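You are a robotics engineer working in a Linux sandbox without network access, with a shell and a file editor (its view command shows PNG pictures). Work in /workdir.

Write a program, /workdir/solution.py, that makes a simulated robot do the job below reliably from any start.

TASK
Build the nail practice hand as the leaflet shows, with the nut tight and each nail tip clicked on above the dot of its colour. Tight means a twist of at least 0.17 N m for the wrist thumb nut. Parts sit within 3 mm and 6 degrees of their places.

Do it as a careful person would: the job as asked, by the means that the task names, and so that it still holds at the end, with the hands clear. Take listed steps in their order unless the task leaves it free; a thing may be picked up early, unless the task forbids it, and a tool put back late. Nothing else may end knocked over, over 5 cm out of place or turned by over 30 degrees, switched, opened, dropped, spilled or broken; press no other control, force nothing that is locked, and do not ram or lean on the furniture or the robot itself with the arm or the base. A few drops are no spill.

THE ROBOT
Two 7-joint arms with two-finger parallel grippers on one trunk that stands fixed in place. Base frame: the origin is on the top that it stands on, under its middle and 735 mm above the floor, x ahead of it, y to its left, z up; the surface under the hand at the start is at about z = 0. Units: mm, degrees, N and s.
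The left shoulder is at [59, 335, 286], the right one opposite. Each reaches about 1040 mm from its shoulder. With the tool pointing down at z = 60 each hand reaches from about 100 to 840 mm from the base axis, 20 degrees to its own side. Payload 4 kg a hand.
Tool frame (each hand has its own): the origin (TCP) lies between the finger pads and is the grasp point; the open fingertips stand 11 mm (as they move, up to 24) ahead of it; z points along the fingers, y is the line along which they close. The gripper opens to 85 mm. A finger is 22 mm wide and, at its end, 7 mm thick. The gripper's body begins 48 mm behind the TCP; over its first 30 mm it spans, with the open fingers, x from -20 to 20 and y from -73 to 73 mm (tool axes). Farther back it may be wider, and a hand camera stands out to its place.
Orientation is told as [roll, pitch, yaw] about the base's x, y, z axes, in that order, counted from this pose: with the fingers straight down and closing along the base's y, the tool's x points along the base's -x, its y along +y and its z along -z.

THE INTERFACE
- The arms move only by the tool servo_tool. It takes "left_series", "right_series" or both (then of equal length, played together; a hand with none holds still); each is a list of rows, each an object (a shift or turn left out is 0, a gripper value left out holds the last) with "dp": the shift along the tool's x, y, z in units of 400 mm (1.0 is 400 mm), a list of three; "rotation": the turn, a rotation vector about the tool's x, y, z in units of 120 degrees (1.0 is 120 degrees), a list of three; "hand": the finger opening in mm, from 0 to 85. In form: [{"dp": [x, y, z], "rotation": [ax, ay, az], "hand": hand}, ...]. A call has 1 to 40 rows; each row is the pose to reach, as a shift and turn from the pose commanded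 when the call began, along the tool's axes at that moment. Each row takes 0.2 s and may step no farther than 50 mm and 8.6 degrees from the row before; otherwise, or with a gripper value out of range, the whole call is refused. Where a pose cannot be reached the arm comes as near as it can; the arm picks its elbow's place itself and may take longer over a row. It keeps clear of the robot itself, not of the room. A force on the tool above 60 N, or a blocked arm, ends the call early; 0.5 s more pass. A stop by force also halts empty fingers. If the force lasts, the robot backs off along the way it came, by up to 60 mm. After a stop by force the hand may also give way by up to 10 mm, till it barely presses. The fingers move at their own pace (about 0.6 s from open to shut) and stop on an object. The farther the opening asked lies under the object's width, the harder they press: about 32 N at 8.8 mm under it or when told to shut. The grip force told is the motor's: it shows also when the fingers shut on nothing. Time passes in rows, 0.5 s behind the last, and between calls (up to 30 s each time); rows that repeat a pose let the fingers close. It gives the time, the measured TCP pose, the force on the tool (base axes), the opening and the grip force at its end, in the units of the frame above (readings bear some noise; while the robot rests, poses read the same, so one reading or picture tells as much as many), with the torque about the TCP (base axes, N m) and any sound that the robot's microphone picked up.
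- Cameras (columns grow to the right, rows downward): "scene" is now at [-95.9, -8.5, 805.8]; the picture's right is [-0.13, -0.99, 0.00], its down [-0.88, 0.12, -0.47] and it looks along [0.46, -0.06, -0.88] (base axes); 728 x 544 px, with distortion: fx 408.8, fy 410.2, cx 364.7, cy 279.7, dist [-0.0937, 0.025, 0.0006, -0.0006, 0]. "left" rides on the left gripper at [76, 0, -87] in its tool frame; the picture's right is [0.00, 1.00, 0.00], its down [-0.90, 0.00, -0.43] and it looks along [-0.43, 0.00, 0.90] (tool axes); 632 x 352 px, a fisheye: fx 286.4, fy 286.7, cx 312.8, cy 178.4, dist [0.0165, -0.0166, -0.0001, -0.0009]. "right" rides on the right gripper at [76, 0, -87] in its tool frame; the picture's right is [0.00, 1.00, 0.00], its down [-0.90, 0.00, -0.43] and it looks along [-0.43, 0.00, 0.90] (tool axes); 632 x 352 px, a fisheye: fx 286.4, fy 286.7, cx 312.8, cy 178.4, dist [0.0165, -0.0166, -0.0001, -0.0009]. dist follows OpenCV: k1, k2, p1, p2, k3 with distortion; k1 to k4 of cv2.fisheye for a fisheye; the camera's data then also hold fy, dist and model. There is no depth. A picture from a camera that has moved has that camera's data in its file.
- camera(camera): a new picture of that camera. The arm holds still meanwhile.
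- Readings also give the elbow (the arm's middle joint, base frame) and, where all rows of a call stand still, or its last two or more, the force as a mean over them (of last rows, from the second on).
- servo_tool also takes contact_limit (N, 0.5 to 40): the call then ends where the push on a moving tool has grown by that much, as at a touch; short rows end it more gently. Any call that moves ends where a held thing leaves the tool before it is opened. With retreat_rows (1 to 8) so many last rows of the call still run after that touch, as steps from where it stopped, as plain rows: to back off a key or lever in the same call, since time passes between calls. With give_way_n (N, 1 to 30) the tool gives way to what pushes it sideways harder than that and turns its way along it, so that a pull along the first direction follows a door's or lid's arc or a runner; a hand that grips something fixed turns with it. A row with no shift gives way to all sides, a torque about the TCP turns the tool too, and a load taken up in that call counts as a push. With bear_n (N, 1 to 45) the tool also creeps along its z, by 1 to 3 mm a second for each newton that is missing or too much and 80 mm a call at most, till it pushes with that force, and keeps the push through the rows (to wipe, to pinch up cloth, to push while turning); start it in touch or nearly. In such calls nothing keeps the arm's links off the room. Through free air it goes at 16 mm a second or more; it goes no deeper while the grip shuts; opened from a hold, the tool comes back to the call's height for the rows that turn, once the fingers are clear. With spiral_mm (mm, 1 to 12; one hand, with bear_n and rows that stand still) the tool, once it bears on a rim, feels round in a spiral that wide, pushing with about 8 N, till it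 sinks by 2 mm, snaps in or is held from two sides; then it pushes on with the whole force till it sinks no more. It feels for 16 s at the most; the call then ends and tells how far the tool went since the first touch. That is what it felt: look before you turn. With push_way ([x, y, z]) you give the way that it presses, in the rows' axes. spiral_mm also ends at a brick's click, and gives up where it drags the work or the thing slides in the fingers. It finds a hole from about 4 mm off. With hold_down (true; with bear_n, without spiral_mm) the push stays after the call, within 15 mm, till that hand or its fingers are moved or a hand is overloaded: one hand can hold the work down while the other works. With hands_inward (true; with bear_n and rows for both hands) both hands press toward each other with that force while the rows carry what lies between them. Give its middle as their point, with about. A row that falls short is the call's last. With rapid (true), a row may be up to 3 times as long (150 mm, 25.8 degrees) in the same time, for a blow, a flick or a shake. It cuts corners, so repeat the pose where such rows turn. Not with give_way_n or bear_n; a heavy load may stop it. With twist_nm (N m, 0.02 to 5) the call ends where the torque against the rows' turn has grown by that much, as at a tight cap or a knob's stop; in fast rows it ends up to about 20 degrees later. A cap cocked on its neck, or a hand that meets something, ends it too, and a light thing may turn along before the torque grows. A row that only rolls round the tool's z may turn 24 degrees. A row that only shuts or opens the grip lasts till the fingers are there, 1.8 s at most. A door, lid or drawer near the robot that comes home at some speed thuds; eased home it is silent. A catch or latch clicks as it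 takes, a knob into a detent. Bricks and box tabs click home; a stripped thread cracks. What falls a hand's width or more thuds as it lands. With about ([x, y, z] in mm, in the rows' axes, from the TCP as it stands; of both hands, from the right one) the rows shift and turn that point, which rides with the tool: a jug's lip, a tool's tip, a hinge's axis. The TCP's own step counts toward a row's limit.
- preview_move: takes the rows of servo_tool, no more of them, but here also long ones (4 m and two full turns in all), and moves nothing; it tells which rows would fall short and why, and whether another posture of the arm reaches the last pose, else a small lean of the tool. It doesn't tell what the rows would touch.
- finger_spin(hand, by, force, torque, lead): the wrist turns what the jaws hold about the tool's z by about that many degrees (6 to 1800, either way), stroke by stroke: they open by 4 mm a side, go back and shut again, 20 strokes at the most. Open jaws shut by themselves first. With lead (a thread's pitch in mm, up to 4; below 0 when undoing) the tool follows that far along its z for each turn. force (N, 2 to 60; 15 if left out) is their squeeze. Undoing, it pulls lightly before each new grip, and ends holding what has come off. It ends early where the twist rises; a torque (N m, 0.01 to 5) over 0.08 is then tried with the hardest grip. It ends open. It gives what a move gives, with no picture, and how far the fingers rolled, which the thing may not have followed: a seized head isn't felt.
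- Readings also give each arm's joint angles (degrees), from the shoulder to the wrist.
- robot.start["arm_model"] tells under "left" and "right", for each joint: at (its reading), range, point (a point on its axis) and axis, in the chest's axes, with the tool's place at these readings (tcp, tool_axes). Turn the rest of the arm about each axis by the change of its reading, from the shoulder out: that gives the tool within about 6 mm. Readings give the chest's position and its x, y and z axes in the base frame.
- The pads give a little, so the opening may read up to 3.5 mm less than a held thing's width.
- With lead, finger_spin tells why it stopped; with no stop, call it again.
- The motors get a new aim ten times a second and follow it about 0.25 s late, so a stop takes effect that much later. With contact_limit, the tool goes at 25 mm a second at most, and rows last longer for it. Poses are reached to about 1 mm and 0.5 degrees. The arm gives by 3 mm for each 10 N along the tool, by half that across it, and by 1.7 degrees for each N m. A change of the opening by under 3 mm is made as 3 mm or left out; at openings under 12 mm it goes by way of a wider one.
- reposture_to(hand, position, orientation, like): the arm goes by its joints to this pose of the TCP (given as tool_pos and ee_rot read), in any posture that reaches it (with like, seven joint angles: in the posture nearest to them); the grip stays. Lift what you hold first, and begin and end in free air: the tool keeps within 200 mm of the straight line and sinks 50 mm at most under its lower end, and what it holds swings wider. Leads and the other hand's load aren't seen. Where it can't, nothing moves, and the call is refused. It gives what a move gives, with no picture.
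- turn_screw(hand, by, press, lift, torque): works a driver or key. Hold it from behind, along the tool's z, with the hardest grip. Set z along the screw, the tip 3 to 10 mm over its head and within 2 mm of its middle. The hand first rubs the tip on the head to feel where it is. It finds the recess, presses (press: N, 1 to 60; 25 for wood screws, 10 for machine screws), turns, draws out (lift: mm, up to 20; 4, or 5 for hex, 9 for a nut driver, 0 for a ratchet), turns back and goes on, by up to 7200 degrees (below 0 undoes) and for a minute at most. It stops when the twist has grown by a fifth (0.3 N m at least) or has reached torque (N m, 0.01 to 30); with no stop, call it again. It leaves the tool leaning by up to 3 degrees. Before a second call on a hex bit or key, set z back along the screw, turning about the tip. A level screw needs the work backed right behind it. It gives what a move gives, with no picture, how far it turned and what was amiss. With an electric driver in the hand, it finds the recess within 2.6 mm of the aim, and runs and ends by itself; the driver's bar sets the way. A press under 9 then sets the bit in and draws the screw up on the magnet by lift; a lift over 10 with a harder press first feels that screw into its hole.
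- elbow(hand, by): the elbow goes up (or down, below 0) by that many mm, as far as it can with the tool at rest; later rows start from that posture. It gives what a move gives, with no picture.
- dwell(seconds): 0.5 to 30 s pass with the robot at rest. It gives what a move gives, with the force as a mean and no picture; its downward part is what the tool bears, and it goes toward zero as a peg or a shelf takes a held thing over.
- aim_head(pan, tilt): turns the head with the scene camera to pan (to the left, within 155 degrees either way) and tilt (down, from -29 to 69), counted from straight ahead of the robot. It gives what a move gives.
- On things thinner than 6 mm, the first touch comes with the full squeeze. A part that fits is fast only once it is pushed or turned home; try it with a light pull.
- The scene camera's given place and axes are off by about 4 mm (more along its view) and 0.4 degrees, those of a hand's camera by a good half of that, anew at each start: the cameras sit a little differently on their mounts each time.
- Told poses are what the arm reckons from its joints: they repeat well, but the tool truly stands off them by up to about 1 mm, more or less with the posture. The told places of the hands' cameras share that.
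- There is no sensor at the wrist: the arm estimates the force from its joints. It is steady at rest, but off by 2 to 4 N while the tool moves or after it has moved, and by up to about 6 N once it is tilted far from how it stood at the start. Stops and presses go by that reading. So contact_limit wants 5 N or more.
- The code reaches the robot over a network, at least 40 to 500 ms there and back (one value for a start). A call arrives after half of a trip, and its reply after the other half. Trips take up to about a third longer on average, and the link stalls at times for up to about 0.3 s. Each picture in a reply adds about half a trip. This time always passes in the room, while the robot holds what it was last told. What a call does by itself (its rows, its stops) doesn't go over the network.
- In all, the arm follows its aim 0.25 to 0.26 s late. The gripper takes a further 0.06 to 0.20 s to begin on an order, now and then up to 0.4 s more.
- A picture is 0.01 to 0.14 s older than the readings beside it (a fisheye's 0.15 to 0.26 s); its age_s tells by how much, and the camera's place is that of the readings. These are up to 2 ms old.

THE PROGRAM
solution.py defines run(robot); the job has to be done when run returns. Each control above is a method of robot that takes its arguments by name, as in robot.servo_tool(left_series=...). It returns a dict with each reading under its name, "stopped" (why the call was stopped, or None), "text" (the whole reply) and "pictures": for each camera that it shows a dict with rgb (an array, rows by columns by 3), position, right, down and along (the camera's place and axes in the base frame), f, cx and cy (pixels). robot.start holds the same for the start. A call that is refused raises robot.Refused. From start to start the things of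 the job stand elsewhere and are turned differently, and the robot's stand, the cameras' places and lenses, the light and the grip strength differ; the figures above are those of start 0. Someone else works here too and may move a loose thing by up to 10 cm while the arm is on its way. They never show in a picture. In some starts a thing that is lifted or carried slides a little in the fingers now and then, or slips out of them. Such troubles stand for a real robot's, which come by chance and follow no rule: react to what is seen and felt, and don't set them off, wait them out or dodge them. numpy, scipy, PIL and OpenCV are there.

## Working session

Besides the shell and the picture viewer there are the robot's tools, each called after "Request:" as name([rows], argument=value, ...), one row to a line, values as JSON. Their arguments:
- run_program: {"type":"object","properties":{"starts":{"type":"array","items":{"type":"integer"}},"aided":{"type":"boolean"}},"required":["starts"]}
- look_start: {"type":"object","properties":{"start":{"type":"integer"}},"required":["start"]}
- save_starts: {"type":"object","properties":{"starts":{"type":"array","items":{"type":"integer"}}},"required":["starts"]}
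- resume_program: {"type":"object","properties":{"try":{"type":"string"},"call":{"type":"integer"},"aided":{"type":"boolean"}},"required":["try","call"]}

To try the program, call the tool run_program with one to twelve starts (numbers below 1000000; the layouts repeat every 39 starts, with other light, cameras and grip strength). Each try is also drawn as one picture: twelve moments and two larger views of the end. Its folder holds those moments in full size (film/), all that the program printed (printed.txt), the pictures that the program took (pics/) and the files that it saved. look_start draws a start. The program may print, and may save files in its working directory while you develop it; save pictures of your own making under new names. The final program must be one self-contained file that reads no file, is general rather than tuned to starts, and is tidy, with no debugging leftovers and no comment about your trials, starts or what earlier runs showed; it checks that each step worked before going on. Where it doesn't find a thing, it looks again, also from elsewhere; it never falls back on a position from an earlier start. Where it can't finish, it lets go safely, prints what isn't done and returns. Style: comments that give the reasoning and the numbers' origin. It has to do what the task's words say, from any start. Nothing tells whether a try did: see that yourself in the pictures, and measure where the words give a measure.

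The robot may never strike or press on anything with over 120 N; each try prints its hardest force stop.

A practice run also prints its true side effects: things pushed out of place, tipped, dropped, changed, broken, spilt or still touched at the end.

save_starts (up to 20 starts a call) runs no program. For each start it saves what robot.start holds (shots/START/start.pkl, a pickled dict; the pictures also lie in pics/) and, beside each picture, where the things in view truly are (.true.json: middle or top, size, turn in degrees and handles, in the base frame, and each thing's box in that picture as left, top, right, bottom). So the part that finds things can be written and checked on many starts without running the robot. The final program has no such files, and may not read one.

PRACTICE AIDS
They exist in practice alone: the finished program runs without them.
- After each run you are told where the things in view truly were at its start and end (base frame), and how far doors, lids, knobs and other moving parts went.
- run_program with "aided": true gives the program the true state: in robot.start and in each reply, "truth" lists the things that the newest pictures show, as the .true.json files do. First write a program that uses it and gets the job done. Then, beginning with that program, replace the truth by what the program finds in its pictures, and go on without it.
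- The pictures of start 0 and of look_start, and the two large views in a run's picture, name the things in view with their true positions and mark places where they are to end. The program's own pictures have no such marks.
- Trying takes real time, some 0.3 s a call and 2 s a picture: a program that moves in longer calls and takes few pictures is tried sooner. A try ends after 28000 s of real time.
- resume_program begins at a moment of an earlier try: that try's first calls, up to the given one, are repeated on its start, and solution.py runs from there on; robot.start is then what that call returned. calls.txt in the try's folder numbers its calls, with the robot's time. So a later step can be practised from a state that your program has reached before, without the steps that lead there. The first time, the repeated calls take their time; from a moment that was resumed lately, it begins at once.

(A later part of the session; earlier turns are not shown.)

Request:
run_program(starts=[0,1,2,5,23,20], aided=true)

```text
start 0: the program ran to its end; ended at 1085 s after 591 calls; force stops 0; side effects: none; picture: runs/026_start0/film.png
truly, at the start (base frame, mm): practice hand rest middle [547.0, 73.0, 31.0], turned -86.0 degrees; palm piece middle [790.0, -15.0, 16.0], turned 170.0 degrees; practice thumb middle [301.0, 24.0, 12.0], turned 91.0 degrees; practice finger middle [373.0, -43.0, 12.0], turned 169.0 degrees; practice long finger middle [265.0, -68.0, 12.0], turned -180.0 degrees; practice finger middle [190.0, -102.0, 12.0], turned 92.0 degrees; practice little finger middle [314.0, -54.0, 12.0], turned 180.0 degrees; hand back piece middle [924.0, -53.0, 10.0], turned 19.0 degrees; red nail tip middle [378.0, 30.0, 8.0], turned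 172.0 degrees; white nail tip middle [377.0, 115.0, 4.0], turned -143.0 degrees; pink nail tip middle [164.0, 57.0, 8.0], turned 152.0 degrees; purple nail tip middle [104.0, 101.0, 4.0], turned -108.0 degrees; teal nail tip middle [91.0, 27.0, 4.0], turned -79.0 degrees; wrist thumb nut middle [798.0, 84.0, 11.0], turned -77.0 degrees; practice hand leaflet middle [499.0, -314.0, 133.0], turned 178.0 degrees; finger parts tray middle [265.0, -35.0, 5.0], turned -180.0 degrees
truly, at the end (base frame, mm): practice hand rest middle [547.0, 72.0, 31.0], turned -86.0 degrees; palm piece middle [593.0, 87.0, 26.0], turned -87.0 degrees; practice thumb middle [582.0, 26.0, 34.0], turned -30.0 degrees; practice finger middle [511.0, 104.0, 34.0], turned -95.0 degrees; practice long finger middle [503.0, 72.0, 34.0], turned -81.0 degrees; practice finger middle [518.0, 43.0, 34.0], turned -64.0 degrees; practice little finger middle [526.0, 134.0, 34.0], turned -112.0 degrees; hand back piece middle [593.0, 87.0, 44.0], turned -87.0 degrees; red nail tip middle [569.0, 2.0, 41.0], turned -30.0 degrees; white nail tip middle [485.0, 27.0, 41.0], turned -62.0 degrees; pink nail tip middle [460.0, 65.0, 41.0], turned -81.0 degrees; purple nail tip middle [474.0, 107.0, 41.0], turned -91.0 degrees; teal nail tip middle [499.0, 146.0, 41.0], turned -113.0 degrees; wrist thumb nut middle [626.0, 93.0, 57.0], turned -169.0 degrees; day cream jar middle [370.0, -590.0, 217.0], turned -180.0 degrees; payment card middle [490.0, -550.0, 185.0], turned 90.0 degrees
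truly, parts that move: card reader enter key slides from 0 (shut) to 2 (open) mm: -0 at the start, -0 to -0 on the way, -0 at the end; card reader five key slides from 0 (shut) to 2 (open) mm: -0 at the start, -0 to -0 on the way, -0 at the end; card reader cancel key slides from 0 (shut) to 2 (open) mm: -0 at the start, -0 to -0 on the way, -0 at the end
2.7 -0.  -0.   0. ] [-4.   1.1  9.8] 0
  touch [ 1.3 -0.4  1.2 -0.1 -0.1  0.1] [ 1.5 -0.4  4.3] 0
  [537] servo_tool heard: snap
  push [478.2 107.6  63. ] [ 1.6  0.4 11.8] 1
  rest [546.8  72.9  -0.9] yaw -86.1 tilt 0.0 0.96 0.42 T[547, 72] z0 yaw -86 tilt 0
  sits purple tip [0.9 1.3 0.4 0.  0.  1.1] 0.96 0.85 T[476, 109] z37 yaw -96 tilt 0 wanted [473.5 107.4  35.6] yaw -95.2 tilt 0.0 True
== teal tip 542
-- carry teal tip [('left', [9.0, -30.0])] [173.9  40.8   4. ] yaw -90.0 tilt 0.0 542
  stock [('teal tip', [91.0, 27.0], 0.89)] dropped []
  ways 0.487 0.250
  located teal tip [90.9 27.1 -0.2] yaw -79.0 tilt 0.0 0.91 1.00 0.42 T[91, 27] z0 yaw -79 tilt 0
  colour {'teal tip': 0.2}
  at grip [ 0.2 -0.1  0.2 -0.  -0.2 -0.1] [-1.3 -1.8 -0.1]
  ground 0.5 [-1.7 -1.7  6.6] -0.2
  gripped 14.0 31.8 [ 0.2 -0.8  0.  -0.   0.   0.3] 0.96
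  in hand [-1.2  0.1 -0. ] [-0.   0.   0.1] 0.94 0.67 0.35 [175.4  40.5  44.1] yaw -90.0 tilt 0.2 T[174, 41] z44 yaw -91 tilt 0
  in hand [-1.3  0.1 -0. ] [-0.   0.2  0.4] 0.95 0.67 0.34 [175.4  40.5  44.1] yaw -89.7 tilt 0.3 T[174, 41] z44 yaw -91 tilt 0
-- mount teal tip [('left', [-0.0, 0.0])] None 559
  stock [('teal tip', [173.0, 41.0], 0.94)] dropped []
  ways 0.574 0.229
  located teal tip [172.9  40.9   4.6] yaw -91.6 tilt 0.0 0.93 1.00 0.36 T[173, 41] z4 yaw -91 tilt 0
  colour {'teal tip': 0.1}
  at grip [ 0.7 -0.5  0.  -0.1 -0.2  0.1] [-1.9  0.8  0.1]
  ground -0.3 [0.2 1.  6.1] 4.6
  gripped 14.0 31.6 [ 0.3 -0.4 -0.   0.   0.   0.6] 0.92
  rest [547.   72.6  -0.1] yaw -86.1 tilt 0.0 0.84 0.41 T[547, 72] z0 yaw -86 tilt 0
  base little finger [ 1.2  0.5  0.9  0.   0.  -0.2] 0.95 0.52 T[526, 134] z26 yaw -112 tilt 0 [525.3 134.5  26.8] yaw -112.3 tilt 0.0
  in hand [ 0.2 -0.1 -0. ] [ 0.   0.  -0.1] 0.71 0.52 0.50 [497.6 145.5  69.6] yaw -112.4 tilt 0.1 T[498, 146] z69 yaw -113 tilt 0
  in hand [ 0.2 -0.2 -0. ] [ 0.   0.1 -0.4] 0.70 0.50 0.49 [497.6 145.6  69.6] yaw -112.7 tilt 0.2 T[498, 146] z69 yaw -113 tilt 0
  touch [ 0.1 -0.2  2.3 -0.1  0.1 -0.1] [-1.1  1.7  4.8] 0
  touch [ 0.6 -0.4  0.8 -0.1  0.1 -0.1] [0.  0.  1.9] 0
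  [584] servo_tool heard: snap
  push [500.  145.4  61.2] [-1.9  0.6  7.2] 1
  rest [547.3  72.7  -0.5] yaw -86.2 tilt 0.0 0.98 0.42 T[547, 72] z0 yaw -86 tilt 0
  sits teal tip [ 0.4  0.3 -0.1  0.   0.   0.6] 0.98 0.91 T[499, 146] z37 yaw -113 tilt 0 wanted [497.9 145.2  36. ] yaw -112.3 tilt 0.0 True
The hand is built, its nut tight and all tips clicked on.
calls 592 real 1602 cpu 95 t 1085.1

start 1: the program ran to its end; ended at 2935 s after 1150 calls; force stops 0; side effects: none; picture: runs/026_start1/film.png
truly, at the start (base frame, mm): practice hand rest middle [335.0, 223.0, 31.0], turned -87.0 degrees; palm piece middle [419.0, 439.0, 16.0], turned -93.0 degrees; practice thumb middle [402.0, -134.0, 12.0], turned -90.0 degrees; practice finger middle [411.0, 13.0, 12.0], turned -90.0 degrees; practice long finger middle [418.0, -85.0, 12.0], turned -90.0 degrees; practice finger middle [390.0, -197.0, 12.0], turned -72.0 degrees; practice little finger middle [404.0, -36.0, 12.0], turned -90.0 degrees; hand back piece middle [425.0, 569.0, 10.0], turned -93.0 degrees; red nail tip middle [294.0, -15.0, 8.0], turned 106.0 degrees; white nail tip middle [247.0, -231.0, 4.0], turned 59.0 degrees; pink nail tip middle [281.0, -85.0, 8.0], turned -10.0 degrees; purple nail tip middle [232.0, 34.0, 4.0], turned 27.0 degrees; teal nail tip middle [310.0, -258.0, 4.0], turned 178.0 degrees; wrist thumb nut middle [318.0, 626.0, 11.0], turned 116.0 degrees; practice hand leaflet middle [652.0, 290.0, 133.0], turned -91.0 degrees; finger parts tray middle [385.0, -85.0, 5.0], turned -90.0 degrees
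truly, at the end (base frame, mm): practice hand rest middle [335.0, 223.0, 31.0], turned -87.0 degrees; palm piece middle [404.0, 357.0, 23.0], turned -91.0 degrees; practice thumb middle [402.0, -134.0, 12.0], turned -90.0 degrees; practice finger middle [411.0, 13.0, 12.0], turned -90.0 degrees; practice long finger middle [418.0, -85.0, 12.0], turned -90.0 degrees; practice finger middle [390.0, -197.0, 12.0], turned -72.0 degrees; practice little finger middle [404.0, -36.0, 12.0], turned -90.0 degrees; hand back piece middle [425.0, 569.0, 10.0], turned -93.0 degrees; red nail tip middle [294.0, -15.0, 8.0], turned 106.0 degrees; white nail tip middle [247.0, -231.0, 4.0], turned 59.0 degrees; pink nail tip middle [281.0, -85.0, 8.0], turned -10.0 degrees; purple nail tip middle [232.0, 34.0, 4.0], turned 27.0 degrees; teal nail tip middle [310.0, -258.0, 4.0], turned 178.0 degrees; wrist thumb nut middle [318.0, 626.0, 11.0], turned 116.0 degrees; finger parts tray middle [385.0, -85.0, 5.0], turned -90.0 degrees
truly, parts that move: card reader cancel key slides from 0 (shut) to 2 (open) mm: -0 at the start, -0 to -0 on the way, -0 at the end; card reader enter key slides from 0 (shut) to 2 (open) mm: -0 at the start, -0 to -0 on the way, -0 at the end
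search ['palm'] 250 [ 90. -30.   0.] 31
  stock [] dropped []
search ['palm'] 250 [  90. -210.    0.] 28
  stock [] dropped []
search ['palm'] 250 [120. 690.   0.] 20
  stock [] dropped []
search ['palm'] 250 [30. 90.  0.] 19
elbow left [  7.2  54.3 -90.3 132.2  38.9  51.4  58.3]
  -> [ 25.1  22.4 -45.  132.7 -12.   41.  120.6]
  stock [] dropped []
search ['palm'] 250 [210. -90.   0.] 18
  stock [('purple tip', [231.0, 35.0], 0.97), ('red tip', [293.0, -15.0], 0.97), ('thumb', [403.0, -134.0], 0.96), ('little finger', [405.0, -36.0], 0.95), ('teal tip', [309.0, -258.0], 0.94), ('white tip', [246.0, -231.0], 0.9), ('pink tip', [280.0, -85.0], 0.88)] dropped []
search ['palm'] 250 [ 150. -300.    0.] 17
  stock [('teal tip', [309.0, -258.0], 0.94), ('white tip', [246.0, -230.0], 0.87)] dropped []
search ['palm'] 250 [ 30. -60.   0.] 11
Traceback (most recent call last):
  File "solution.py", line 2487, in run
    try: _run(rec)
         ~~~~^^^^^
  File "solution.py", line 2443, in run
    install(cell, seat)
    ~~~~~~~^^^^^^^^^^^^
  File "solution.py", line 2407, in install
    carry_out(cell, next_move(cell, seat), seat)
                    ~~~~~~~~~^^^^^^^^^^^^
  File "solution.py", line 2315, in next_move
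    search(cell, [seat.kind], (250, 180))
    ~~~~~~^^^^^^^^^^^^^^^^^^^^^^^^^^^^^^^
  File "solution.py", line 1502, in search
    picture = glance(cell, unseen[best], distance)
  File "solution.py", line 1478, in glance
    picture = cell.look_at(point, distance)
  File "solution.py", line 1341, in look_at
    return self.photo(arm) if tool and self.reach(arm, tool, WIDE_OPEN) else None
                                       ~~~~~~~~~~^^^^^^^^^^^^^^^^^^^^^^
  File "solution.py", line 1314, in reach
    arrived = arm.travel(tool, opening)
  File "solution.py", line 1128, in travel
    stopped = self.follow(piece, opening=opening)
  File "solution.py", line 1057, in follow
    stopped = self.cell.call("servo_tool", **{f"{self.side}_series": self.rows(poses, opening)}, **options)["stopped"]
              ~~~~~~~~~~~~~~^^^^^^^^^^^^^^^^^^^^^^^^^^^^^^^^^^^^^^^^^^^^^^^^^^^^^^^^^^^^^^^^^^^^^^^^^^^^^^^
  File "solution.py", line 1203, in call
    self.readings = getattr(self.robot, name)(**arguments)
                    ~~~~~~~~~~~~~~~~~~~~~~~~~^^^^^^^^^^^^^
  File "solution.py", line 2474, in f
    if len(s.log)>1150: raise SystemError("dev cap")
                        ^^^^^^^^^^^^^^^^^^^^^^^^^^^^
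SystemError: dev cap

calls 1151 real 2911 cpu 684 t 2934.9

start 2: the program ran to its end; ended at 1419 s after 707 calls; force stops 0; side effects: none; picture: runs/026_start2/film.png
truly, at the start (base frame, mm): practice hand rest middle [541.0, 28.0, 31.0], turned -1.0 degrees; palm piece middle [768.0, -67.0, 16.0], turned 180.0 degrees; practice thumb middle [228.0, -76.0, 12.0], turned -164.0 degrees; practice finger middle [358.0, -88.0, 12.0], turned -9.0 degrees; practice long finger middle [270.0, -65.0, 12.0], turned -180.0 degrees; practice finger middle [172.0, -59.0, 12.0], turned -180.0 degrees; practice little finger middle [337.0, 22.0, 12.0], turned -169.0 degrees; hand back piece middle [898.0, -67.0, 10.0], turned 180.0 degrees; red nail tip middle [383.0, 119.0, 4.0], turned 94.0 degrees; white nail tip middle [94.0, 84.0, 4.0], turned 58.0 degrees; pink nail tip middle [276.0, 34.0, 8.0], turned -119.0 degrees; purple nail tip middle [142.0, 172.0, 4.0], turned -33.0 degrees; teal nail tip middle [177.0, 28.0, 8.0], turned -145.0 degrees; wrist thumb nut middle [759.0, 105.0, 7.0], turned -101.0 degrees; practice hand leaflet middle [491.0, -303.0, 133.0], turned 178.0 degrees; finger parts tray middle [270.0, -32.0, 5.0], turned -180.0 degrees
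truly, at the end (base frame, mm): practice hand rest middle [541.0, 28.0, 31.0], turned -1.0 degrees; palm piece middle [531.0, 75.0, 26.0], turned 0.0 degrees; practice thumb middle [592.0, 59.0, 34.0], turned 56.0 degrees; practice finger middle [569.0, -4.0, 34.0], turned 21.0 degrees; practice long finger middle [540.0, -17.0, 34.0], turned 6.0 degrees; practice finger middle [508.0, -6.0, 34.0], turned -9.0 degrees; practice little finger middle [479.0, 10.0, 34.0], turned -26.0 degrees; hand back piece middle [531.0, 75.0, 44.0], turned 0.0 degrees; red nail tip middle [615.0, 44.0, 41.0], turned 56.0 degrees; white nail tip middle [582.0, -38.0, 41.0], turned 20.0 degrees; pink nail tip middle [544.0, -60.0, 41.0], turned 5.0 degrees; purple nail tip middle [502.0, -42.0, 41.0], turned -11.0 degrees; teal nail tip middle [466.0, -16.0, 41.0], turned -26.0 degrees; wrist thumb nut middle [526.0, 108.0, 57.0], turned -106.0 degrees; day cream jar middle [370.0, -590.0, 217.0], turned -180.0 degrees; payment card middle [490.0, -550.0, 185.0], turned 90.0 degrees
truly, parts that move: card reader enter key slides from 0 (shut) to 2 (open) mm: -0 at the start, -0 to -0 on the way, -0 at the end; card reader cancel key slides from 0 (shut) to 2 (open) mm: -0 at the start, -0 to -0 on the way, -0 at the end; card reader five key slides from 0 (shut) to 2 (open) mm: -0 at the start, -0 to -0 on the way, -0 at the end
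8  0.4  0.   0.  -0.   0.6] 0.90
  rest [539.8  27.8   0.3] yaw -0.6 tilt 0.0 0.92 0.59 T[541, 28] z0 yaw -1 tilt 0
  base finger [ 0.6 -0.3  0.2 -0.   0.  -0. ] 0.90 0.51 T[508, -7] z26 yaw -10 tilt 0 [506.3  -7.4  26.5] yaw -9.7 tilt 0.0
  in hand [-0.5 -0.6  0. ] [ 0.  -0.   0.3] 0.93 0.50 0.36 [501.6 -42.3  69.6] yaw -9.6 tilt 0.2 T[503, -42] z70 yaw -10 tilt 0
  in hand [-0.5 -0.6  0. ] [-0.  -0.1  0.7] 0.94 0.50 0.33 [501.6 -42.3  69.6] yaw -9.1 tilt 0.1 T[503, -42] z70 yaw -10 tilt 0
  touch [ 0.7  0.2  2.4  0.4 -0.1  0.1] [-1.2  0.8  6.2] 0
  touch [ 0.5  0.5  0.7 -0.  -0.1  0.1] [1.  0.8 4.8] 0
  push [501.7 -40.3  62.2] [-2.8  0.8 10.9] 0
  [660] servo_tool heard: snap
  push [501.2 -40.3  61. ] [-3.5  0.2 14.3] 1
  rest [539.5  28.1   0.1] yaw -0.6 tilt 0.0 0.91 0.59 T[541, 28] z0 yaw -1 tilt 0
  sits purple tip [ 0.7 -0.8  1.3  0.  -0.  -0.5] 0.92 1.00 T[502, -42] z37 yaw -11 tilt 0 wanted [499.3 -42.3  36.6] yaw -9.7 tilt 0.0 True
== teal tip 665
-- mount teal tip [('left', [-55.0, 0.0])] None 665
  stock [('teal tip', [177.0, 28.0], 0.97)] dropped []
  ways 0.557 0.312
  located teal tip [177.1  27.7   4.4] yaw -145.7 tilt 0.0 0.93 1.00 0.38 T[177, 28] z4 yaw -145 tilt 0
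  colour {'teal tip': 0.2}
  at grip [ 0.3 -0.5  0.   0.   0.  -0.3] [ 1.1  0.8 -2.6]
  ground -0.2 [0.1 1.9 2.9] 4.4
  gripped 14.0 33.9 [ 0.4  0.  -0.   0.   0.  -0.1] 0.97
  rest [542.4  28.1  -0.1] yaw -0.7 tilt 0.0 0.86 0.40 T[541, 28] z0 yaw -1 tilt 0
  base little finger [ 0.5  0.2  0.8 -0.   0.   0.2] 0.87 0.53 T[479, 11] z26 yaw -27 tilt 0 [479.8  10.5  26.6] yaw -26.6 tilt 0.0
  in hand [-0.1  0.1 -0. ] [-0.   0.   0.5] 0.89 0.51 0.44 [463.7 -15.8  69.9] yaw -26.3 tilt 0.1 T[463, -16] z70 yaw -26 tilt 0
  in hand [-0.1  0.2 -0. ] [0.  0.2 1.4] 0.93 0.49 0.39 [463.7 -15.8  69.9] yaw -25.4 tilt 0.1 T[463, -16] z70 yaw -26 tilt 0
  touch [ 0.2 -0.6  2.5 -0.2 -0.1  0. ] [-1.8  0.9  5.9] 0
  touch [ 0.2 -0.4  0.6 -0.2 -0.1  0. ] [-0.8  1.8  5.7] 0
  push [467.7 -15.2  62.4] [-1.   2.6 11.3] 0
  push [467.6 -15.2  62.4] [-2.   2.8 16.6] 0
  push [467.6 -15.2  62.3] [-3.2  2.9 21.3] 0
  [699] servo_tool heard: snap
  push [467.5 -14.6  61.2] [-2.1  3.  23.5] 1
  rest [542.   28.4  -0.6] yaw -1.0 tilt 0.0 0.89 0.41 T[541, 28] z0 yaw -1 tilt 0
  sits teal tip [ 0.9 -1.   0.1 -0.   0.   0.1] 0.97 1.00 T[466, -16] z37 yaw -26 tilt 0 wanted [465.7 -14.8  35.9] yaw -27.1 tilt 0.0 True
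The hand is built, its nut tight and all tips clicked on.
calls 708 real 1992 cpu 123 t 1419.2

start 5: the program ran to its end; ended at 2736 s after 1150 calls; force stops 0; side effects: none; picture: runs/026_start5/film.png
truly, at the start (base frame, mm): practice hand rest middle [292.0, 207.0, 31.0], turned -84.0 degrees; palm piece middle [422.0, 454.0, 16.0], turned -86.0 degrees; practice thumb middle [394.0, -144.0, 12.0], turned -89.0 degrees; practice finger middle [393.0, 21.0, 12.0], turned 93.0 degrees; practice long finger middle [409.0, -95.0, 12.0], turned -89.0 degrees; practice finger middle [403.0, -193.0, 12.0], turned -89.0 degrees; practice little finger middle [395.0, -46.0, 12.0], turned -89.0 degrees; hand back piece middle [367.0, 599.0, 10.0], turned 75.0 degrees; red nail tip middle [175.0, -241.0, 4.0], turned 41.0 degrees; white nail tip middle [273.0, -186.0, 8.0], turned 13.0 degrees; pink nail tip middle [312.0, -7.0, 8.0], turned -144.0 degrees; purple nail tip middle [306.0, -96.0, 8.0], turned -89.0 degrees; teal nail tip middle [315.0, -164.0, 8.0], turned 172.0 degrees; wrist thumb nut middle [247.0, 557.0, 7.0], turned 157.0 degrees; finger parts tray middle [376.0, -95.0, 5.0], turned -89.0 degrees; practice hand leaflet middle [647.0, 175.0, 133.0], turned -91.0 degrees
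truly, at the end (base frame, mm): practice hand rest middle [292.0, 207.0, 31.0], turned -84.0 degrees; palm piece middle [337.0, 223.0, 26.0], turned -84.0 degrees; practice thumb middle [328.0, 162.0, 34.0], turned -28.0 degrees; practice finger middle [184.0, 241.0, 24.0], turned 86.0 degrees; practice long finger middle [409.0, -95.0, 12.0], turned -89.0 degrees; practice finger middle [263.0, 176.0, 34.0], turned -63.0 degrees; practice little finger middle [268.0, 268.0, 34.0], turned -110.0 degrees; hand back piece middle [367.0, 599.0, 10.0], turned 75.0 degrees; red nail tip middle [175.0, -241.0, 4.0], turned 41.0 degrees; white nail tip middle [273.0, -186.0, 8.0], turned 13.0 degrees; pink nail tip middle [312.0, -7.0, 8.0], turned -144.0 degrees; purple nail tip middle [306.0, -96.0, 8.0], turned -89.0 degrees; teal nail tip middle [315.0, -164.0, 8.0], turned 172.0 degrees; wrist thumb nut middle [247.0, 557.0, 7.0], turned 157.0 degrees; palm parts tray middle [386.0, 518.0, 5.0], turned -86.0 degrees; finger parts tray middle [376.0, -95.0, 5.0], turned -89.0 degrees
truly, parts that move: card reader enter key slides from 0 (shut) to 2 (open) mm: -0 at the start, -0 to -0 on the way, -0 at the end; card reader cancel key slides from 0 (shut) to 2 (open) mm: -0 at the start, -0 to -0 on the way, -0 at the end
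, [176.0, -240.0], 0.97), ('purple tip', [307.0, -94.0], 0.96), ('teal tip', [316.0, -163.0], 0.94), ('white tip', [274.0, -184.0], 0.83)] dropped []
search ['finger'] 250 [   0. -270.    0.] 7
  stock [] dropped []
search ['finger'] 250 [660. -60.   0.] 6
  stock [] dropped []
search ['finger'] 250 [ 510. -390.    0.] 4
  stock [] dropped []
search ['finger'] 250 [660. 690.   0.] 1
  stock [] dropped []
search ['finger'] 180 [180. 240.   0.] 758
  stock [] dropped []
search ['finger'] 180 [240. 300.   0.] 737
  stock [] dropped []
search ['finger'] 180 [180. 120.   0.] 716
  stock [('purple tip', [306.0, -96.0], 0.89), ('pink tip', [312.0, -6.0], 0.89)] dropped []
search ['finger'] 180 [300. 150.   0.] 691
  stock [] dropped []
search ['finger'] 180 [270. 360.   0.] 675
  stock [] dropped []
search ['finger'] 180 [ 60. 210.   0.] 648
Traceback (most recent call last):
  File "solution.py", line 2487, in run
    try: _run(rec)
         ~~~~^^^^^
  File "solution.py", line 2443, in run
    install(cell, seat)
    ~~~~~~~^^^^^^^^^^^^
  File "solution.py", line 2407, in install
    carry_out(cell, next_move(cell, seat), seat)
                    ~~~~~~~~~^^^^^^^^^^^^
  File "solution.py", line 2315, in next_move
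    search(cell, [seat.kind], (250, 180))
    ~~~~~~^^^^^^^^^^^^^^^^^^^^^^^^^^^^^^^
  File "solution.py", line 1502, in search
    picture = glance(cell, unseen[best], distance)
  File "solution.py", line 1478, in glance
    picture = cell.look_at(point, distance)
  File "solution.py", line 1341, in look_at
    return self.photo(arm) if tool and self.reach(arm, tool, WIDE_OPEN) else None
                                       ~~~~~~~~~~^^^^^^^^^^^^^^^^^^^^^^
  File "solution.py", line 1314, in reach
    arrived = arm.travel(tool, opening)
  File "solution.py", line 1128, in travel
    stopped = self.follow(piece, opening=opening)
  File "solution.py", line 1057, in follow
    stopped = self.cell.call("servo_tool", **{f"{self.side}_series": self.rows(poses, opening)}, **options)["stopped"]
              ~~~~~~~~~~~~~~^^^^^^^^^^^^^^^^^^^^^^^^^^^^^^^^^^^^^^^^^^^^^^^^^^^^^^^^^^^^^^^^^^^^^^^^^^^^^^^
  File "solution.py", line 1203, in call
    self.readings = getattr(self.robot, name)(**arguments)
                    ~~~~~~~~~~~~~~~~~~~~~~~~~^^^^^^^^^^^^^
  File "solution.py", line 2474, in f
    if len(s.log)>1150: raise SystemError("dev cap")
                        ^^^^^^^^^^^^^^^^^^^^^^^^^^^^
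SystemError: dev cap

calls 1151 real 2605 cpu 403 t 2735.6

start 23: the program ran to its end; ended at 2411 s after 1150 calls; force stops 0; side effects: none; picture: runs/026_start23/film.png
truly, at the start (base frame, mm): practice hand rest middle [552.0, 22.0, 31.0], turned 179.0 degrees; palm piece middle [781.0, -18.0, 16.0], turned 163.0 degrees; practice thumb middle [216.0, -52.0, 12.0], turned -180.0 degrees; practice finger middle [363.0, -61.0, 12.0], turned -180.0 degrees; practice long finger middle [265.0, -68.0, 12.0], turned -180.0 degrees; practice finger middle [158.0, -90.0, 12.0], turned 163.0 degrees; practice little finger middle [403.0, 113.0, 8.0], turned 27.0 degrees; hand back piece middle [922.0, -81.0, 10.0], turned -13.0 degrees; red nail tip middle [270.0, 53.0, 8.0], turned -30.0 degrees; white nail tip middle [118.0, 91.0, 4.0], turned -87.0 degrees; pink nail tip middle [160.0, 64.0, 8.0], turned 122.0 degrees; purple nail tip middle [149.0, 131.0, 4.0], turned -139.0 degrees; teal nail tip middle [355.0, 35.0, 8.0], turned 132.0 degrees; wrist thumb nut middle [840.0, 70.0, 11.0], turned -17.0 degrees; practice hand leaflet middle [566.0, -296.0, 133.0], turned 176.0 degrees; finger parts tray middle [265.0, -35.0, 5.0], turned -180.0 degrees
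truly, at the end (base frame, mm): practice hand rest middle [552.0, 21.0, 31.0], turned 178.0 degrees; palm piece middle [562.0, -26.0, 26.0], turned 179.0 degrees; practice thumb middle [503.0, -9.0, 34.0], turned -127.0 degrees; practice finger middle [587.0, 55.0, 34.0], turned 169.0 degrees; practice long finger middle [555.0, 65.0, 34.0], turned -177.0 degrees; practice finger middle [525.0, 54.0, 34.0], turned -161.0 degrees; practice little finger middle [616.0, 38.0, 34.0], turned 152.0 degrees; hand back piece middle [562.0, -26.0, 44.0], turned 178.0 degrees; red nail tip middle [481.0, 7.0, 41.0], turned -126.0 degrees; white nail tip middle [514.0, 88.0, 41.0], turned -162.0 degrees; pink nail tip middle [552.0, 109.0, 41.0], turned -176.0 degrees; purple nail tip middle [346.0, 128.0, 4.0], turned -174.0 degrees; teal nail tip middle [355.0, 35.0, 8.0], turned 132.0 degrees; wrist thumb nut middle [566.0, -59.0, 57.0], turned 151.0 degrees; palm parts tray middle [855.0, -7.0, 5.0], turned 163.0 degrees; finger parts tray middle [265.0, -35.0, 5.0], turned -180.0 degrees
truly, parts that move: card reader enter key slides from 0 (shut) to 2 (open) mm: -0 at the start, -0 to -0 on the way, -0 at the end; card reader five key slides from 0 (shut) to 2 (open) mm: -0 at the start, -0 to -0 on the way, -0 at the end; card reader cancel key slides from 0 (shut) to 2 (open) mm: -0 at the start, -0 to -0 on the way, -0 at the end
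-174.4 tilt 0.4 T[551, 109] z69 yaw -175 tilt 0
  touch [ 0.8 -0.6  3.1 -0.3 -0.2 -0.2] [ 0.2 -0.4  4.6] 0
  touch [ 0.8 -0.1  1.2 -0.3 -0.1 -0.2] [0.1 1.3 5. ] 0
  push [553.3 107.8  62.1] [-2.3  0.8 13. ] 0
  push [553.3 107.8  61.9] [-2.8  1.2 19.3] 0
  [1113] servo_tool heard: snap
  push [552.8 107.9  60.4] [-3.   2.1 19.8] 1
  rest [551.6  21.6  -0.3] yaw 178.4 tilt 0.0 0.90 0.56 T[552, 21] z0 yaw 178 tilt 0
  sits pink tip [ 0.7  0.5  2.  -0.   0.   4.9] 0.70 1.00 T[552, 109] z37 yaw -176 tilt 0 wanted [551.3 109.9  36.2] yaw -175.7 tilt 0.0 True
== purple tip 1118
-- mount purple tip [('right', [130.0, 0.0])] None 1118
  stock [('purple tip', [148.0, 132.0], 0.97)] dropped []
  ways 0.790 0.280
  located purple tip [148.1 131.5   0.3] yaw -139.2 tilt 0.0 0.98 1.00 0.19 T[149, 131] z0 yaw -139 tilt 0
  colour {'purple tip': 0.2}
  at grip [0.5 0.4 0.2 0.1 0.2 0. ] [-0.3  0.5  0.2]
  ground 0.1 [ 0.5 -0.1  3.2] 0.3
  gripped 13.9 28.2 [-0.1  0.1 -0.   0.   0.  -0.5] 0.93
  [1138] servo_tool stopped in row 10 (right hand): the held thing left the tool; the commanded pose is now the measured one
Trying again: the purple tip has slipped out of the jaws.
survey 0.92 {'rest': ('[550.   31.4   0.2] yaw 178.6 tilt 0.0', np.float64(0.73)), 'green tray': ('[853.8   5.2   0. ] yaw 163.6 tilt 0.0', np.float64(0.94)), 'grey tray': ('[260.3 -25.6  -0. ] yaw 0.3 tilt 0.0', np.float64(0.84))}
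  rest [550.7  21.8  -0.3] yaw 178.8 tilt 0.0 0.91 0.48 T[552, 21] z0 yaw 178 tilt 0
Traceback (most recent call last):
  File "solution.py", line 2487, in run
    try: _run(rec)
         ~~~~^^^^^
  File "solution.py", line 2443, in run
    install(cell, seat)
    ~~~~~~~^^^^^^^^^^^^
  File "solution.py", line 2405, in install
    recover(cell, seat)
    ~~~~~~~^^^^^^^^^^^^
  File "solution.py", line 2392, in recover
    if inspect(cell, seat):
       ~~~~~~~^^^^^^^^^^^^
  File "solution.py", line 2373, in inspect
    picture = cell.look_at((cell.rest * seat.pose).p, 160)
  File "solution.py", line 1341, in look_at
    return self.photo(arm) if tool and self.reach(arm, tool, WIDE_OPEN) else None
           ~~~~~~~~~~^^^^^
  File "solution.py", line 1281, in photo
    data = self.robot.camera(camera=arm.side)["pictures"][arm.side]
           ~~~~~~~~~~~~~~~~~^^^^^^^^^^^^^^^^^
  File "solution.py", line 2474, in f
    if len(s.log)>1150: raise SystemError("dev cap")
                        ^^^^^^^^^^^^^^^^^^^^^^^^^^^^
SystemError: dev cap

calls 1151 real 2941 cpu 299 t 2411.2

start 20: the program ran to its end; ended at 1079 s after 542 calls; force stops 0; side effects: none; picture: runs/026_start20/film.png
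truly, at the start (base frame, mm): practice hand rest middle [343.0, 200.0, 31.0], turned -79.0 degrees; palm piece middle [397.0, 431.0, 16.0], turned -92.0 degrees; practice thumb middle [396.0, -140.0, 12.0], turned -89.0 degrees; practice finger middle [518.0, 142.0, 8.0], turned -168.0 degrees; practice long finger middle [411.0, -91.0, 12.0], turned -89.0 degrees; practice finger middle [406.0, -189.0, 12.0], turned -89.0 degrees; practice little finger middle [397.0, -42.0, 12.0], turned -89.0 degrees; hand back piece middle [403.0, 561.0, 10.0], turned -92.0 degrees; red nail tip middle [282.0, -26.0, 8.0], turned -132.0 degrees; white nail tip middle [285.0, -79.0, 8.0], turned -65.0 degrees; pink nail tip middle [305.0, 25.0, 8.0], turned 85.0 degrees; purple nail tip middle [312.0, -156.0, 8.0], turned -39.0 degrees; teal nail tip middle [165.0, -199.0, 4.0], turned 53.0 degrees; wrist thumb nut middle [307.0, 622.0, 11.0], turned -104.0 degrees; practice hand leaflet middle [669.0, 217.0, 133.0], turned -90.0 degrees; finger parts tray middle [378.0, -91.0, 5.0], turned -89.0 degrees
truly, at the end (base frame, mm): practice hand rest middle [342.0, 200.0, 31.0], turned -79.0 degrees; palm piece middle [386.0, 220.0, 26.0], turned -80.0 degrees; practice thumb middle [383.0, 157.0, 34.0], turned -23.0 degrees; practice finger middle [317.0, 167.0, 34.0], turned -57.0 degrees; practice long finger middle [299.0, 194.0, 34.0], turned -73.0 degrees; practice finger middle [303.0, 227.0, 34.0], turned -88.0 degrees; practice little finger middle [313.0, 259.0, 34.0], turned -105.0 degrees; hand back piece middle [386.0, 220.0, 44.0], turned -80.0 degrees; red nail tip middle [372.0, 132.0, 41.0], turned -23.0 degrees; white nail tip middle [286.0, 147.0, 41.0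], turned -57.0 degrees; pink nail tip middle [257.0, 182.0, 41.0], turned -74.0 degrees; purple nail tip middle [267.0, 226.0, 41.0], turned -87.0 degrees; teal nail tip middle [285.0, 267.0, 41.0], turned -106.0 degrees; wrist thumb nut middle [418.0, 231.0, 57.0], turned 169.0 degrees; palm parts tray middle [369.0, 499.0, 5.0], turned -92.0 degrees
e tip': 0.2}
  at grip [-0.2 -0.2 -0.3  0.1  0.2 -0.2] [ 1.4  0.9 -0.9]
  ground 0.6 [0.4 1.5 6.3] 3.8
  gripped 14.0 32.7 [ 0.6  0.1 -0.   0.  -0.   0.5] 0.96
  rest [343.3 199.6   0.3] yaw -79.2 tilt 0.0 0.91 0.46 T[342, 200] z0 yaw -79 tilt 0
  base finger [ 0.6  0.8  0.7 -0.   0.  -0.3] 0.90 0.52 T[303, 228] z26 yaw -88 tilt 0 [302.9 226.9  27. ] yaw -88.6 tilt 0.0
  in hand [0.3 0.1 0. ] [-0. -0.  0.] 0.77 0.48 0.42 [266.5 224.7  70.3] yaw -88.4 tilt 0.0 T[265, 225] z70 yaw -88 tilt 0
  in hand [0.3 0.1 0. ] [ 0. -0.  0.] 0.75 0.50 0.44 [266.5 224.6  70.3] yaw -88.4 tilt 0.0 T[265, 225] z70 yaw -88 tilt 0
  touch [ 0.3  0.   2.7  0.1  0.  -0.1] [0.2 0.6 4.1] 0
  touch [ 0.2  0.1  0.9  0.  -0.1 -0.1] [-0.4 -0.6  3.3] 0
  push [268.4 226.6  63.6] [-1.4 -2.5  9.2] 0
  push [268.5 226.6  63.5] [-1.6 -3.7 14.9] 0
  push [268.7 226.7  63.5] [-2.3 -5.4 19.6] 0
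  [501] servo_tool heard: snap
  push [268.6 226.1  62.3] [-0.5 -4.6 21.3] 1
  rest [343.7 199.5  -0. ] yaw -79.2 tilt 0.0 0.94 0.41 T[342, 200] z0 yaw -79 tilt 0
  sits purple tip [0.5 0.5 0.2 0.  0.  1.1] 0.90 1.00 T[267, 226] z37 yaw -87 tilt 0 wanted [266.7 225.   36.5] yaw -88.3 tilt 0.0 True
== teal tip 506
-- mount teal tip [('left', [145.0, -10.0])] None 506
  stock [] dropped []
  ways 0.585 0.359
  located teal tip [ 166.3 -198.4   -0.1] yaw 53.0 tilt 0.0 0.94 0.71 0.35 T[165, -199] z0 yaw 53 tilt 0
  colour {'teal tip': 0.2}
  at grip [ 0.2  0.  -0.3 -0.1 -0.  -0.1] [1.6 2.6 1.9]
  ground 0.2 [1.1 3.4 6.1] -0.1
  gripped 14.0 32.8 [ 0.2  1.1 -0.  -0.  -0.   0.2] 0.80
  rest [342.4 199.8  -0.7] yaw -79.2 tilt 0.0 0.88 0.41 T[342, 200] z0 yaw -79 tilt 0
  base little finger [0.1 0.8 0.7 0.  0.  0.2] 0.92 0.63 T[313, 259] z26 yaw -105 tilt 0 [312.4 258.9  26. ] yaw -105.1 tilt 0.0
  in hand [-0.4 -0.8 -0. ] [0.  0.  0.1] 0.88 0.53 0.42 [285.7 265.9  69.9] yaw -105.2 tilt 0.1 T[285, 267] z70 yaw -106 tilt 0
  in hand [-0.3 -0.9 -0. ] [0.1 0.2 0.6] 0.90 0.53 0.40 [285.7 266.1  69.9] yaw -104.8 tilt 0.1 T[285, 267] z70 yaw -106 tilt 0
  touch [ 0.5  0.   3.  -0.1 -0.1  0. ] [-1.   0.4  9.7] 0
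  [536] servo_tool heard: snap
  touch [ 0.5 -0.   0.2 -0.1 -0.2  0.1] [-0.7  0.6  5.3] 1
  rest [342.9 200.   -0.9] yaw -79.2 tilt 0.0 0.94 0.43 T[342, 200] z0 yaw -79 tilt 0
  sits teal tip [-0.3  0.8  0.5  0.   0.  -0.2] 0.94 0.91 T[285, 267] z37 yaw -106 tilt 0 wanted [284.9 265.9  35.6] yaw -105.3 tilt 0.0 True
The hand is built, its nut tight and all tips clicked on.
calls 543 real 1602 cpu 93 t 1079.0
```

```bash
cd /workdir; grep -vE "^search|stock \[\] dropped \[\]" runs/026_start1/printed.txt | cut -c1-220 | head -60
```

```text
survey 0.93 {'rest': ('[339.4 223.9   0.1] yaw -87.0 tilt 0.0', np.float64(0.97)), 'green tray': ('[397.8 511.5   0.1] yaw 86.7 tilt 0.0', np.float64(0.97)), 'grey tray': ('[386.8 -84.3   0. ] yaw 89.6 tilt 0.0', np.floa
  rest [331.5 221.6  -3.5] yaw -86.9 tilt 0.0 0.96 0.86 T[335, 223] z0 yaw -87 tilt 0
  rest [332.2 221.6  -4.4] yaw -87.0 tilt 0.0 0.95 0.77 T[335, 223] z0 yaw -87 tilt 0
  rest [336.7 223.5  -3.6] yaw -86.8 tilt 0.0 0.95 0.81 T[335, 223] z0 yaw -87 tilt 0
  rest [336.  225.2  -3.7] yaw -86.8 tilt 0.0 0.95 0.86 T[335, 223] z0 yaw -87 tilt 0
mount left 4 [-1.7  2.7 -3.6 -0.1  0.1 -0.1 -2.3 -1.8  0.1]
  rest [335.6 224.1  -0.7] yaw -86.8 tilt 0.0 0.96 0.80 T[335, 223] z0 yaw -87 tilt 0
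  rest [333.6 225.5  -0. ] yaw -86.8 tilt 0.0 0.96 0.76 T[335, 223] z0 yaw -87 tilt 0
  rest [330.5 223.4  -0.1] yaw -86.7 tilt 0.0 0.96 0.80 T[335, 223] z0 yaw -87 tilt 0
elbow right [ 31.9  62.  -60.2  65.   40.1  72.9  64.7]
  -> [ 45.9  50.6 -20.6  65.9   3.9  64.9  86. ]
  rest [331.8 220.7  -0.1] yaw -86.7 tilt 0.0 0.92 0.88 T[335, 223] z0 yaw -87 tilt 0
mount right 4 [ 2.5  0.  -0.1 -0.1  0.   0.   1.5  2.1 -0.1]
dots [{'red tip': 0.2, 'pink tip': 1.2}, {'white tip': 0.7}, {'red tip': 1.8, 'pink tip': 0.7}, {'purple tip': 0.2}, {'teal tip': 0.1}]
== palm 47
  tray green tray [390.  505.9  -0.2] yaw 87.0 tilt 0.0 0.92 0.76 T[390, 507] z0 yaw -93 tilt 0
  stock [('nut', [318.0, 625.0], 0.9), ('back', [424.0, 567.0], 0.9)] dropped []
  tray grey tray [383.5 -84.5  -5.2] yaw 90.0 tilt 0.0 0.94 0.75 T[385, -85] z0 yaw -90 tilt 0
  stock [('long finger', [416.0, -85.0], 0.99), ('finger', [409.0, 14.0], 0.97), ('thumb', [400.0, -134.0], 0.97), ('red tip', [292.0, -15.0], 0.97), ('little finger', [402.0, -36.0], 0.96), ('purple tip', [230.0, 35.0],
  tray green tray [389.6 506.1  -0.1] yaw 87.0 tilt 0.0 0.98 0.71 T[390, 507] z0 yaw -93 tilt 0
  stock [('nut', [318.0, 625.0], 0.89), ('back', [424.0, 567.0], 0.88)] dropped []
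  tray green tray [389.6 505.9  -0.7] yaw 87.0 tilt 0.0 0.85 0.74 T[390, 507] z0 yaw -93 tilt 0
  stock [('palm', [418.0, 438.0], 0.87)] dropped []
  stock [('finger', [409.0, 13.0], 0.98), ('red tip', [292.0, -15.0], 0.97), ('little finger', [402.0, -36.0], 0.96), ('pink tip', [279.0, -85.0], 0.89), ('white tip', [246.0, -229.0], 0.84)] dropped []
  tray grey tray [381.  -84.8  -5.1] yaw 90.0 tilt 0.0 0.96 0.82 T[385, -85] z0 yaw -90 tilt 0
  stock [('long finger', [416.0, -85.0], 0.98), ('thumb', [400.0, -134.0], 0.97), ('finger', [409.0, 13.0], 0.96), ('little finger', [402.0, -36.0], 0.96), ('finger', [387.0, -198.0], 0.95), ('teal tip', [308.0, -258.0],
-- mount palm [('left', [-3.0, 0.0])] None 73
  stock [('back', [424.0, 568.0], 0.82), ('palm', [418.0, 438.0], 0.78)] dropped []
  located palm [417.7 438.1   4.1] yaw -92.9 tilt 0.0 0.77 1.00 0.43 T[419, 439] z4 yaw -93 tilt 0
  at grip [-0.2 -0.2  0.4 -0.1 -0.3  0.1] [ 0.3 -0.8 -0.1]
  gripped 75.2 29.1 [ 0.1 -1.2  0.   0.  -0.   0.5] 0.66
  [85] servo_tool stopped in row 8 (left hand): the held thing left the tool; the commanded pose is now the measured one
Trying again: the palm has slipped out of the jaws.
survey 0.93 {'rest': ('[339.4 223.8   0.1] yaw -87.0 tilt 0.0', np.float64(0.95)), 'green tray': ('[397.8 511.9   0.1] yaw 86.8 tilt 0.0', np.float64(0.86)), 'grey tray': ('[386.8 -84.4   0. ] yaw 89.5 tilt 0.0', np.floa
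  rest [333.4 222.8   0.2] yaw -86.7 tilt 0.0 0.93 0.80 T[335, 223] z0 yaw -87 tilt 0
  stock [('palm', [403.0, 358.0], 0.66)] dropped []
-- mount palm [('left', [179.0, 0.0])] None 96
elbow left [  43.6   56.    80.5  119.   -62.5   67.  -112. ]
  -> [  19.6   32.3   33.3  118.2  -28.6   37.5 -145.8]
  stock [('back', [424.0, 568.0], 0.77)] dropped []
  located palm [403.9 357.6   8.2] yaw -91.1 tilt 0.0 0.49 0.99 0.61 T[404, 357] z5 yaw -91 tilt 7
Planning anew: the palm is not where it was.
  tray green tray [390.  507.2   0.2] yaw 87.0 tilt 0.0 0.84 0.79 T[390, 507] z0 yaw -93 tilt 0
  stock [('nut', [318.0, 627.0], 0.92)] dropped []
  stock [('back', [425.0, 568.0], 0.91), ('nut', [318.0, 626.0], 0.88)] dropped []
  stock [('red tip', [294.0, -16.0], 0.97), ('purple tip', [231.0, 34.0], 0.96)] dropped []
  stock [('back', [425.0, 569.0], 0.89)] dropped []
  stock [('finger', [410.0, 13.0], 0.96), ('purple tip', [231.0, 34.0], 0.94)] dropped []
  stock [('nut', [318.0, 625.0], 0.96)] dropped []
  stock [('red tip', [293.0, -15.0], 0.97), ('finger', [411.0, 11.0], 0.97), ('little finger', [404.0, -38.0], 0.95)] dropped []
elbow left [-47.6  58.  -50.5  60.5  32.1  85.  125.9]
  -> [-37.9  51.1 -23.1  61.2  10.5  80.  138.9]
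  stock [('nut', [318.0, 626.0], 0.95), ('back', [425.0, 568.0], 0.87)] dropped []
  stock [('little finger', [402.0, -36.0], 0.97), ('red tip', [292.0, -15.0], 0.97), ('long finger', [416.0, -85.0], 0.97), ('finger', [409.0, 13.0], 0.93), ('purple tip', [230.0, 34.0], 0.92), ('pink tip', [279.0, -85.0
  stock [('purple tip', [230.0, 34.0], 0.96)] dropped []
  tray green tray [390.1 505.6  -0.1] yaw 87.0 tilt 0.0 0.79 0.73 T[390, 507] z0 yaw -93 tilt 0
  stock [('nut', [318.0, 625.0], 0.97)] dropped []
  stock [('thumb', [399.0, -135.0], 0.85)] dropped []
  stock [('finger', [408.0, 12.0], 0.91)] dropped []
  stock [('purple tip', [231.0, 33.0], 0.96)] dropped []
```

```bash
cd /workdir; grep -nE "^==|^--|Trying|Planning|stopped|heard|Letting" runs/026_start5/printed.txt | cut -c1-200 | head -50; echo; grep -nE "^==|^--|Trying|Planning|stopped|heard|Letting" runs/026_start23/printed.txt | cut -c1-170 | head -90
```

```text
13:== palm 43
37:-- mount palm [('left', [4.0, 0.0])] None 86
45:  [107] servo_tool stopped in row 5 (left hand): the force on the tool changed by as much as was asked; the commanded pose now lies on the row's line, as far along as the tool got
49:== little finger 111
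50:-- mount little finger [('right', [0.0, 0.0])] None 111
62:== finger 139
63:-- mount finger [('right', [0.0, 0.0])] None 139
75:== thumb 162
76:-- mount thumb [('left', [1.0, 10.0])] None 162
85:  [186] servo_tool stopped in row 6 (left hand): the force on the tool changed by as much as was asked; the commanded pose now lies on the row's line, as far along as the tool got
89:== finger 190
90:-- mount finger [('right', [-177.0, 0.0])] None 190
99:  [217] servo_tool stopped in row 6 (right hand): the force on the tool changed by as much as was asked; the commanded pose now lies on the row's line, as far along as the tool got
105:  [226] servo_tool stopped in row 6 (right hand): the force on the tool changed by as much as was asked; the commanded pose now lies on the row's line, as far along as the tool got
107:  [228] servo_tool stopped in row 4 (right hand): the held thing left the tool; the commanded pose is now the measured one
108:Trying again: the finger has slipped out of the jaws.
384:Trying again: the finger is not to be found.
527:    stopped = self.follow(piece, opening=opening)
529:    stopped = self.cell.call("servo_tool", **{f"{self.side}_series": self.rows(poses, opening)}, **options)["stopped"]

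17:== palm 52
28:-- mount palm [('right', [-107.0, -30.0])] None 74
39:== little finger 101
40:-- mount little finger [('left', [-63.0, 0.0])] None 101
51:  [128] servo_tool stopped in row 6 (left hand): the force on the tool changed by as much as was asked; the commanded pose now lies on the row's line, as far along as 
55:== finger 132
56:-- mount finger [('left', [-107.0, 0.0])] None 132
68:== thumb 156
69:-- mount thumb [('left', [-90.0, 10.0])] None 156
78:  [174] servo_tool stopped in row 6 (left hand): the force on the tool changed by as much as was asked; the commanded pose now lies on the row's line, as far along as 
82:== finger 178
134:-- mount finger [('left', [-89.0, 0.0])] None 276
137:Planning anew: the finger is not where it was.
176:-- mount finger [('left', [-91.0, 0.0])] None 366
188:== long finger 394
325:-- mount long finger [('left', [-90.0, 0.0])] None 723
334:  [742] servo_tool stopped in row 6 (left hand): the force on the tool changed by as much as was asked; the commanded pose now lies on the row's line, as far along as
338:== back 746
339:-- slide back [('right', [32.0, 50.0])] [809.8 -29.3   5.1] yaw -83.3 tilt 0.0 746
353:-- slide back [('left', [-27.0, 30.0])] [778.7  -6.9   3.6] yaw -102.1 tilt 0.0 775
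365:-- mount back [('right', [68.0, 20.0]), ('left', [68.0, -0.0])] None 804
400:== nut 858
401:-- carry nut [('left', [-27.0, 30.0])] [353.8 -19.5   4. ] yaw 0.1 tilt 0.0 858
408:-- mount nut [('right', [90.0, 0.0])] None 883
420:  [910] servo_tool stopped in row 4 (right hand): the force on the tool changed by as much as was asked; the commanded pose now lies on the row's line, as far along a
427:  [921] servo_tool stopped in row 4 (right hand): the force on the tool changed by as much as was asked; the commanded pose now lies on the row's line, as far along a
434:  [932] servo_tool stopped in row 4 (right hand): the force on the tool changed by as much as was asked; the commanded pose now lies on the row's line, as far along a
441:  [943] servo_tool stopped in row 4 (right hand): the force on the tool changed by as much as was asked; the commanded pose now lies on the row's line, as far along a
453:  [966] finger_spin fingers rolled: 22.0 / strokes: 2 / stopped: the twist at the wrist rose to the torque asked for
457:== red tip 969
458:-- mount red tip [('left', [60.0, 0.0])] None 969
462:Planning anew: the red tip is not where it was.
466:-- mount red tip [('right', [59.0, 0.0])] None 980
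481:  [1011] servo_tool heard: snap
485:== white tip 1016
486:-- slide white tip [('right', [34.0, 0.0])] [104.8 108.8   0.5] yaw -86.4 tilt 0.0 1016
495:-- mount white tip [('right', [4.0, 0.0])] None 1031
511:  [1060] servo_tool heard: snap
515:== pink tip 1065
516:-- slide pink tip [('right', [152.0, 0.0])] [159.1  46.5   4.5] yaw 121.9 tilt 0.0 1065
525:-- mount pink tip [('left', [32.0, 0.0])] None 1081
541:  [1113] servo_tool heard: snap
545:== purple tip 1118
546:-- mount purple tip [('right', [130.0, 0.0])] None 1118
554:  [1138] servo_tool stopped in row 10 (right hand): the held thing left the tool; the commanded pose is now the measured one
555:Trying again: the purple tip has slipped out of the jaws.
```

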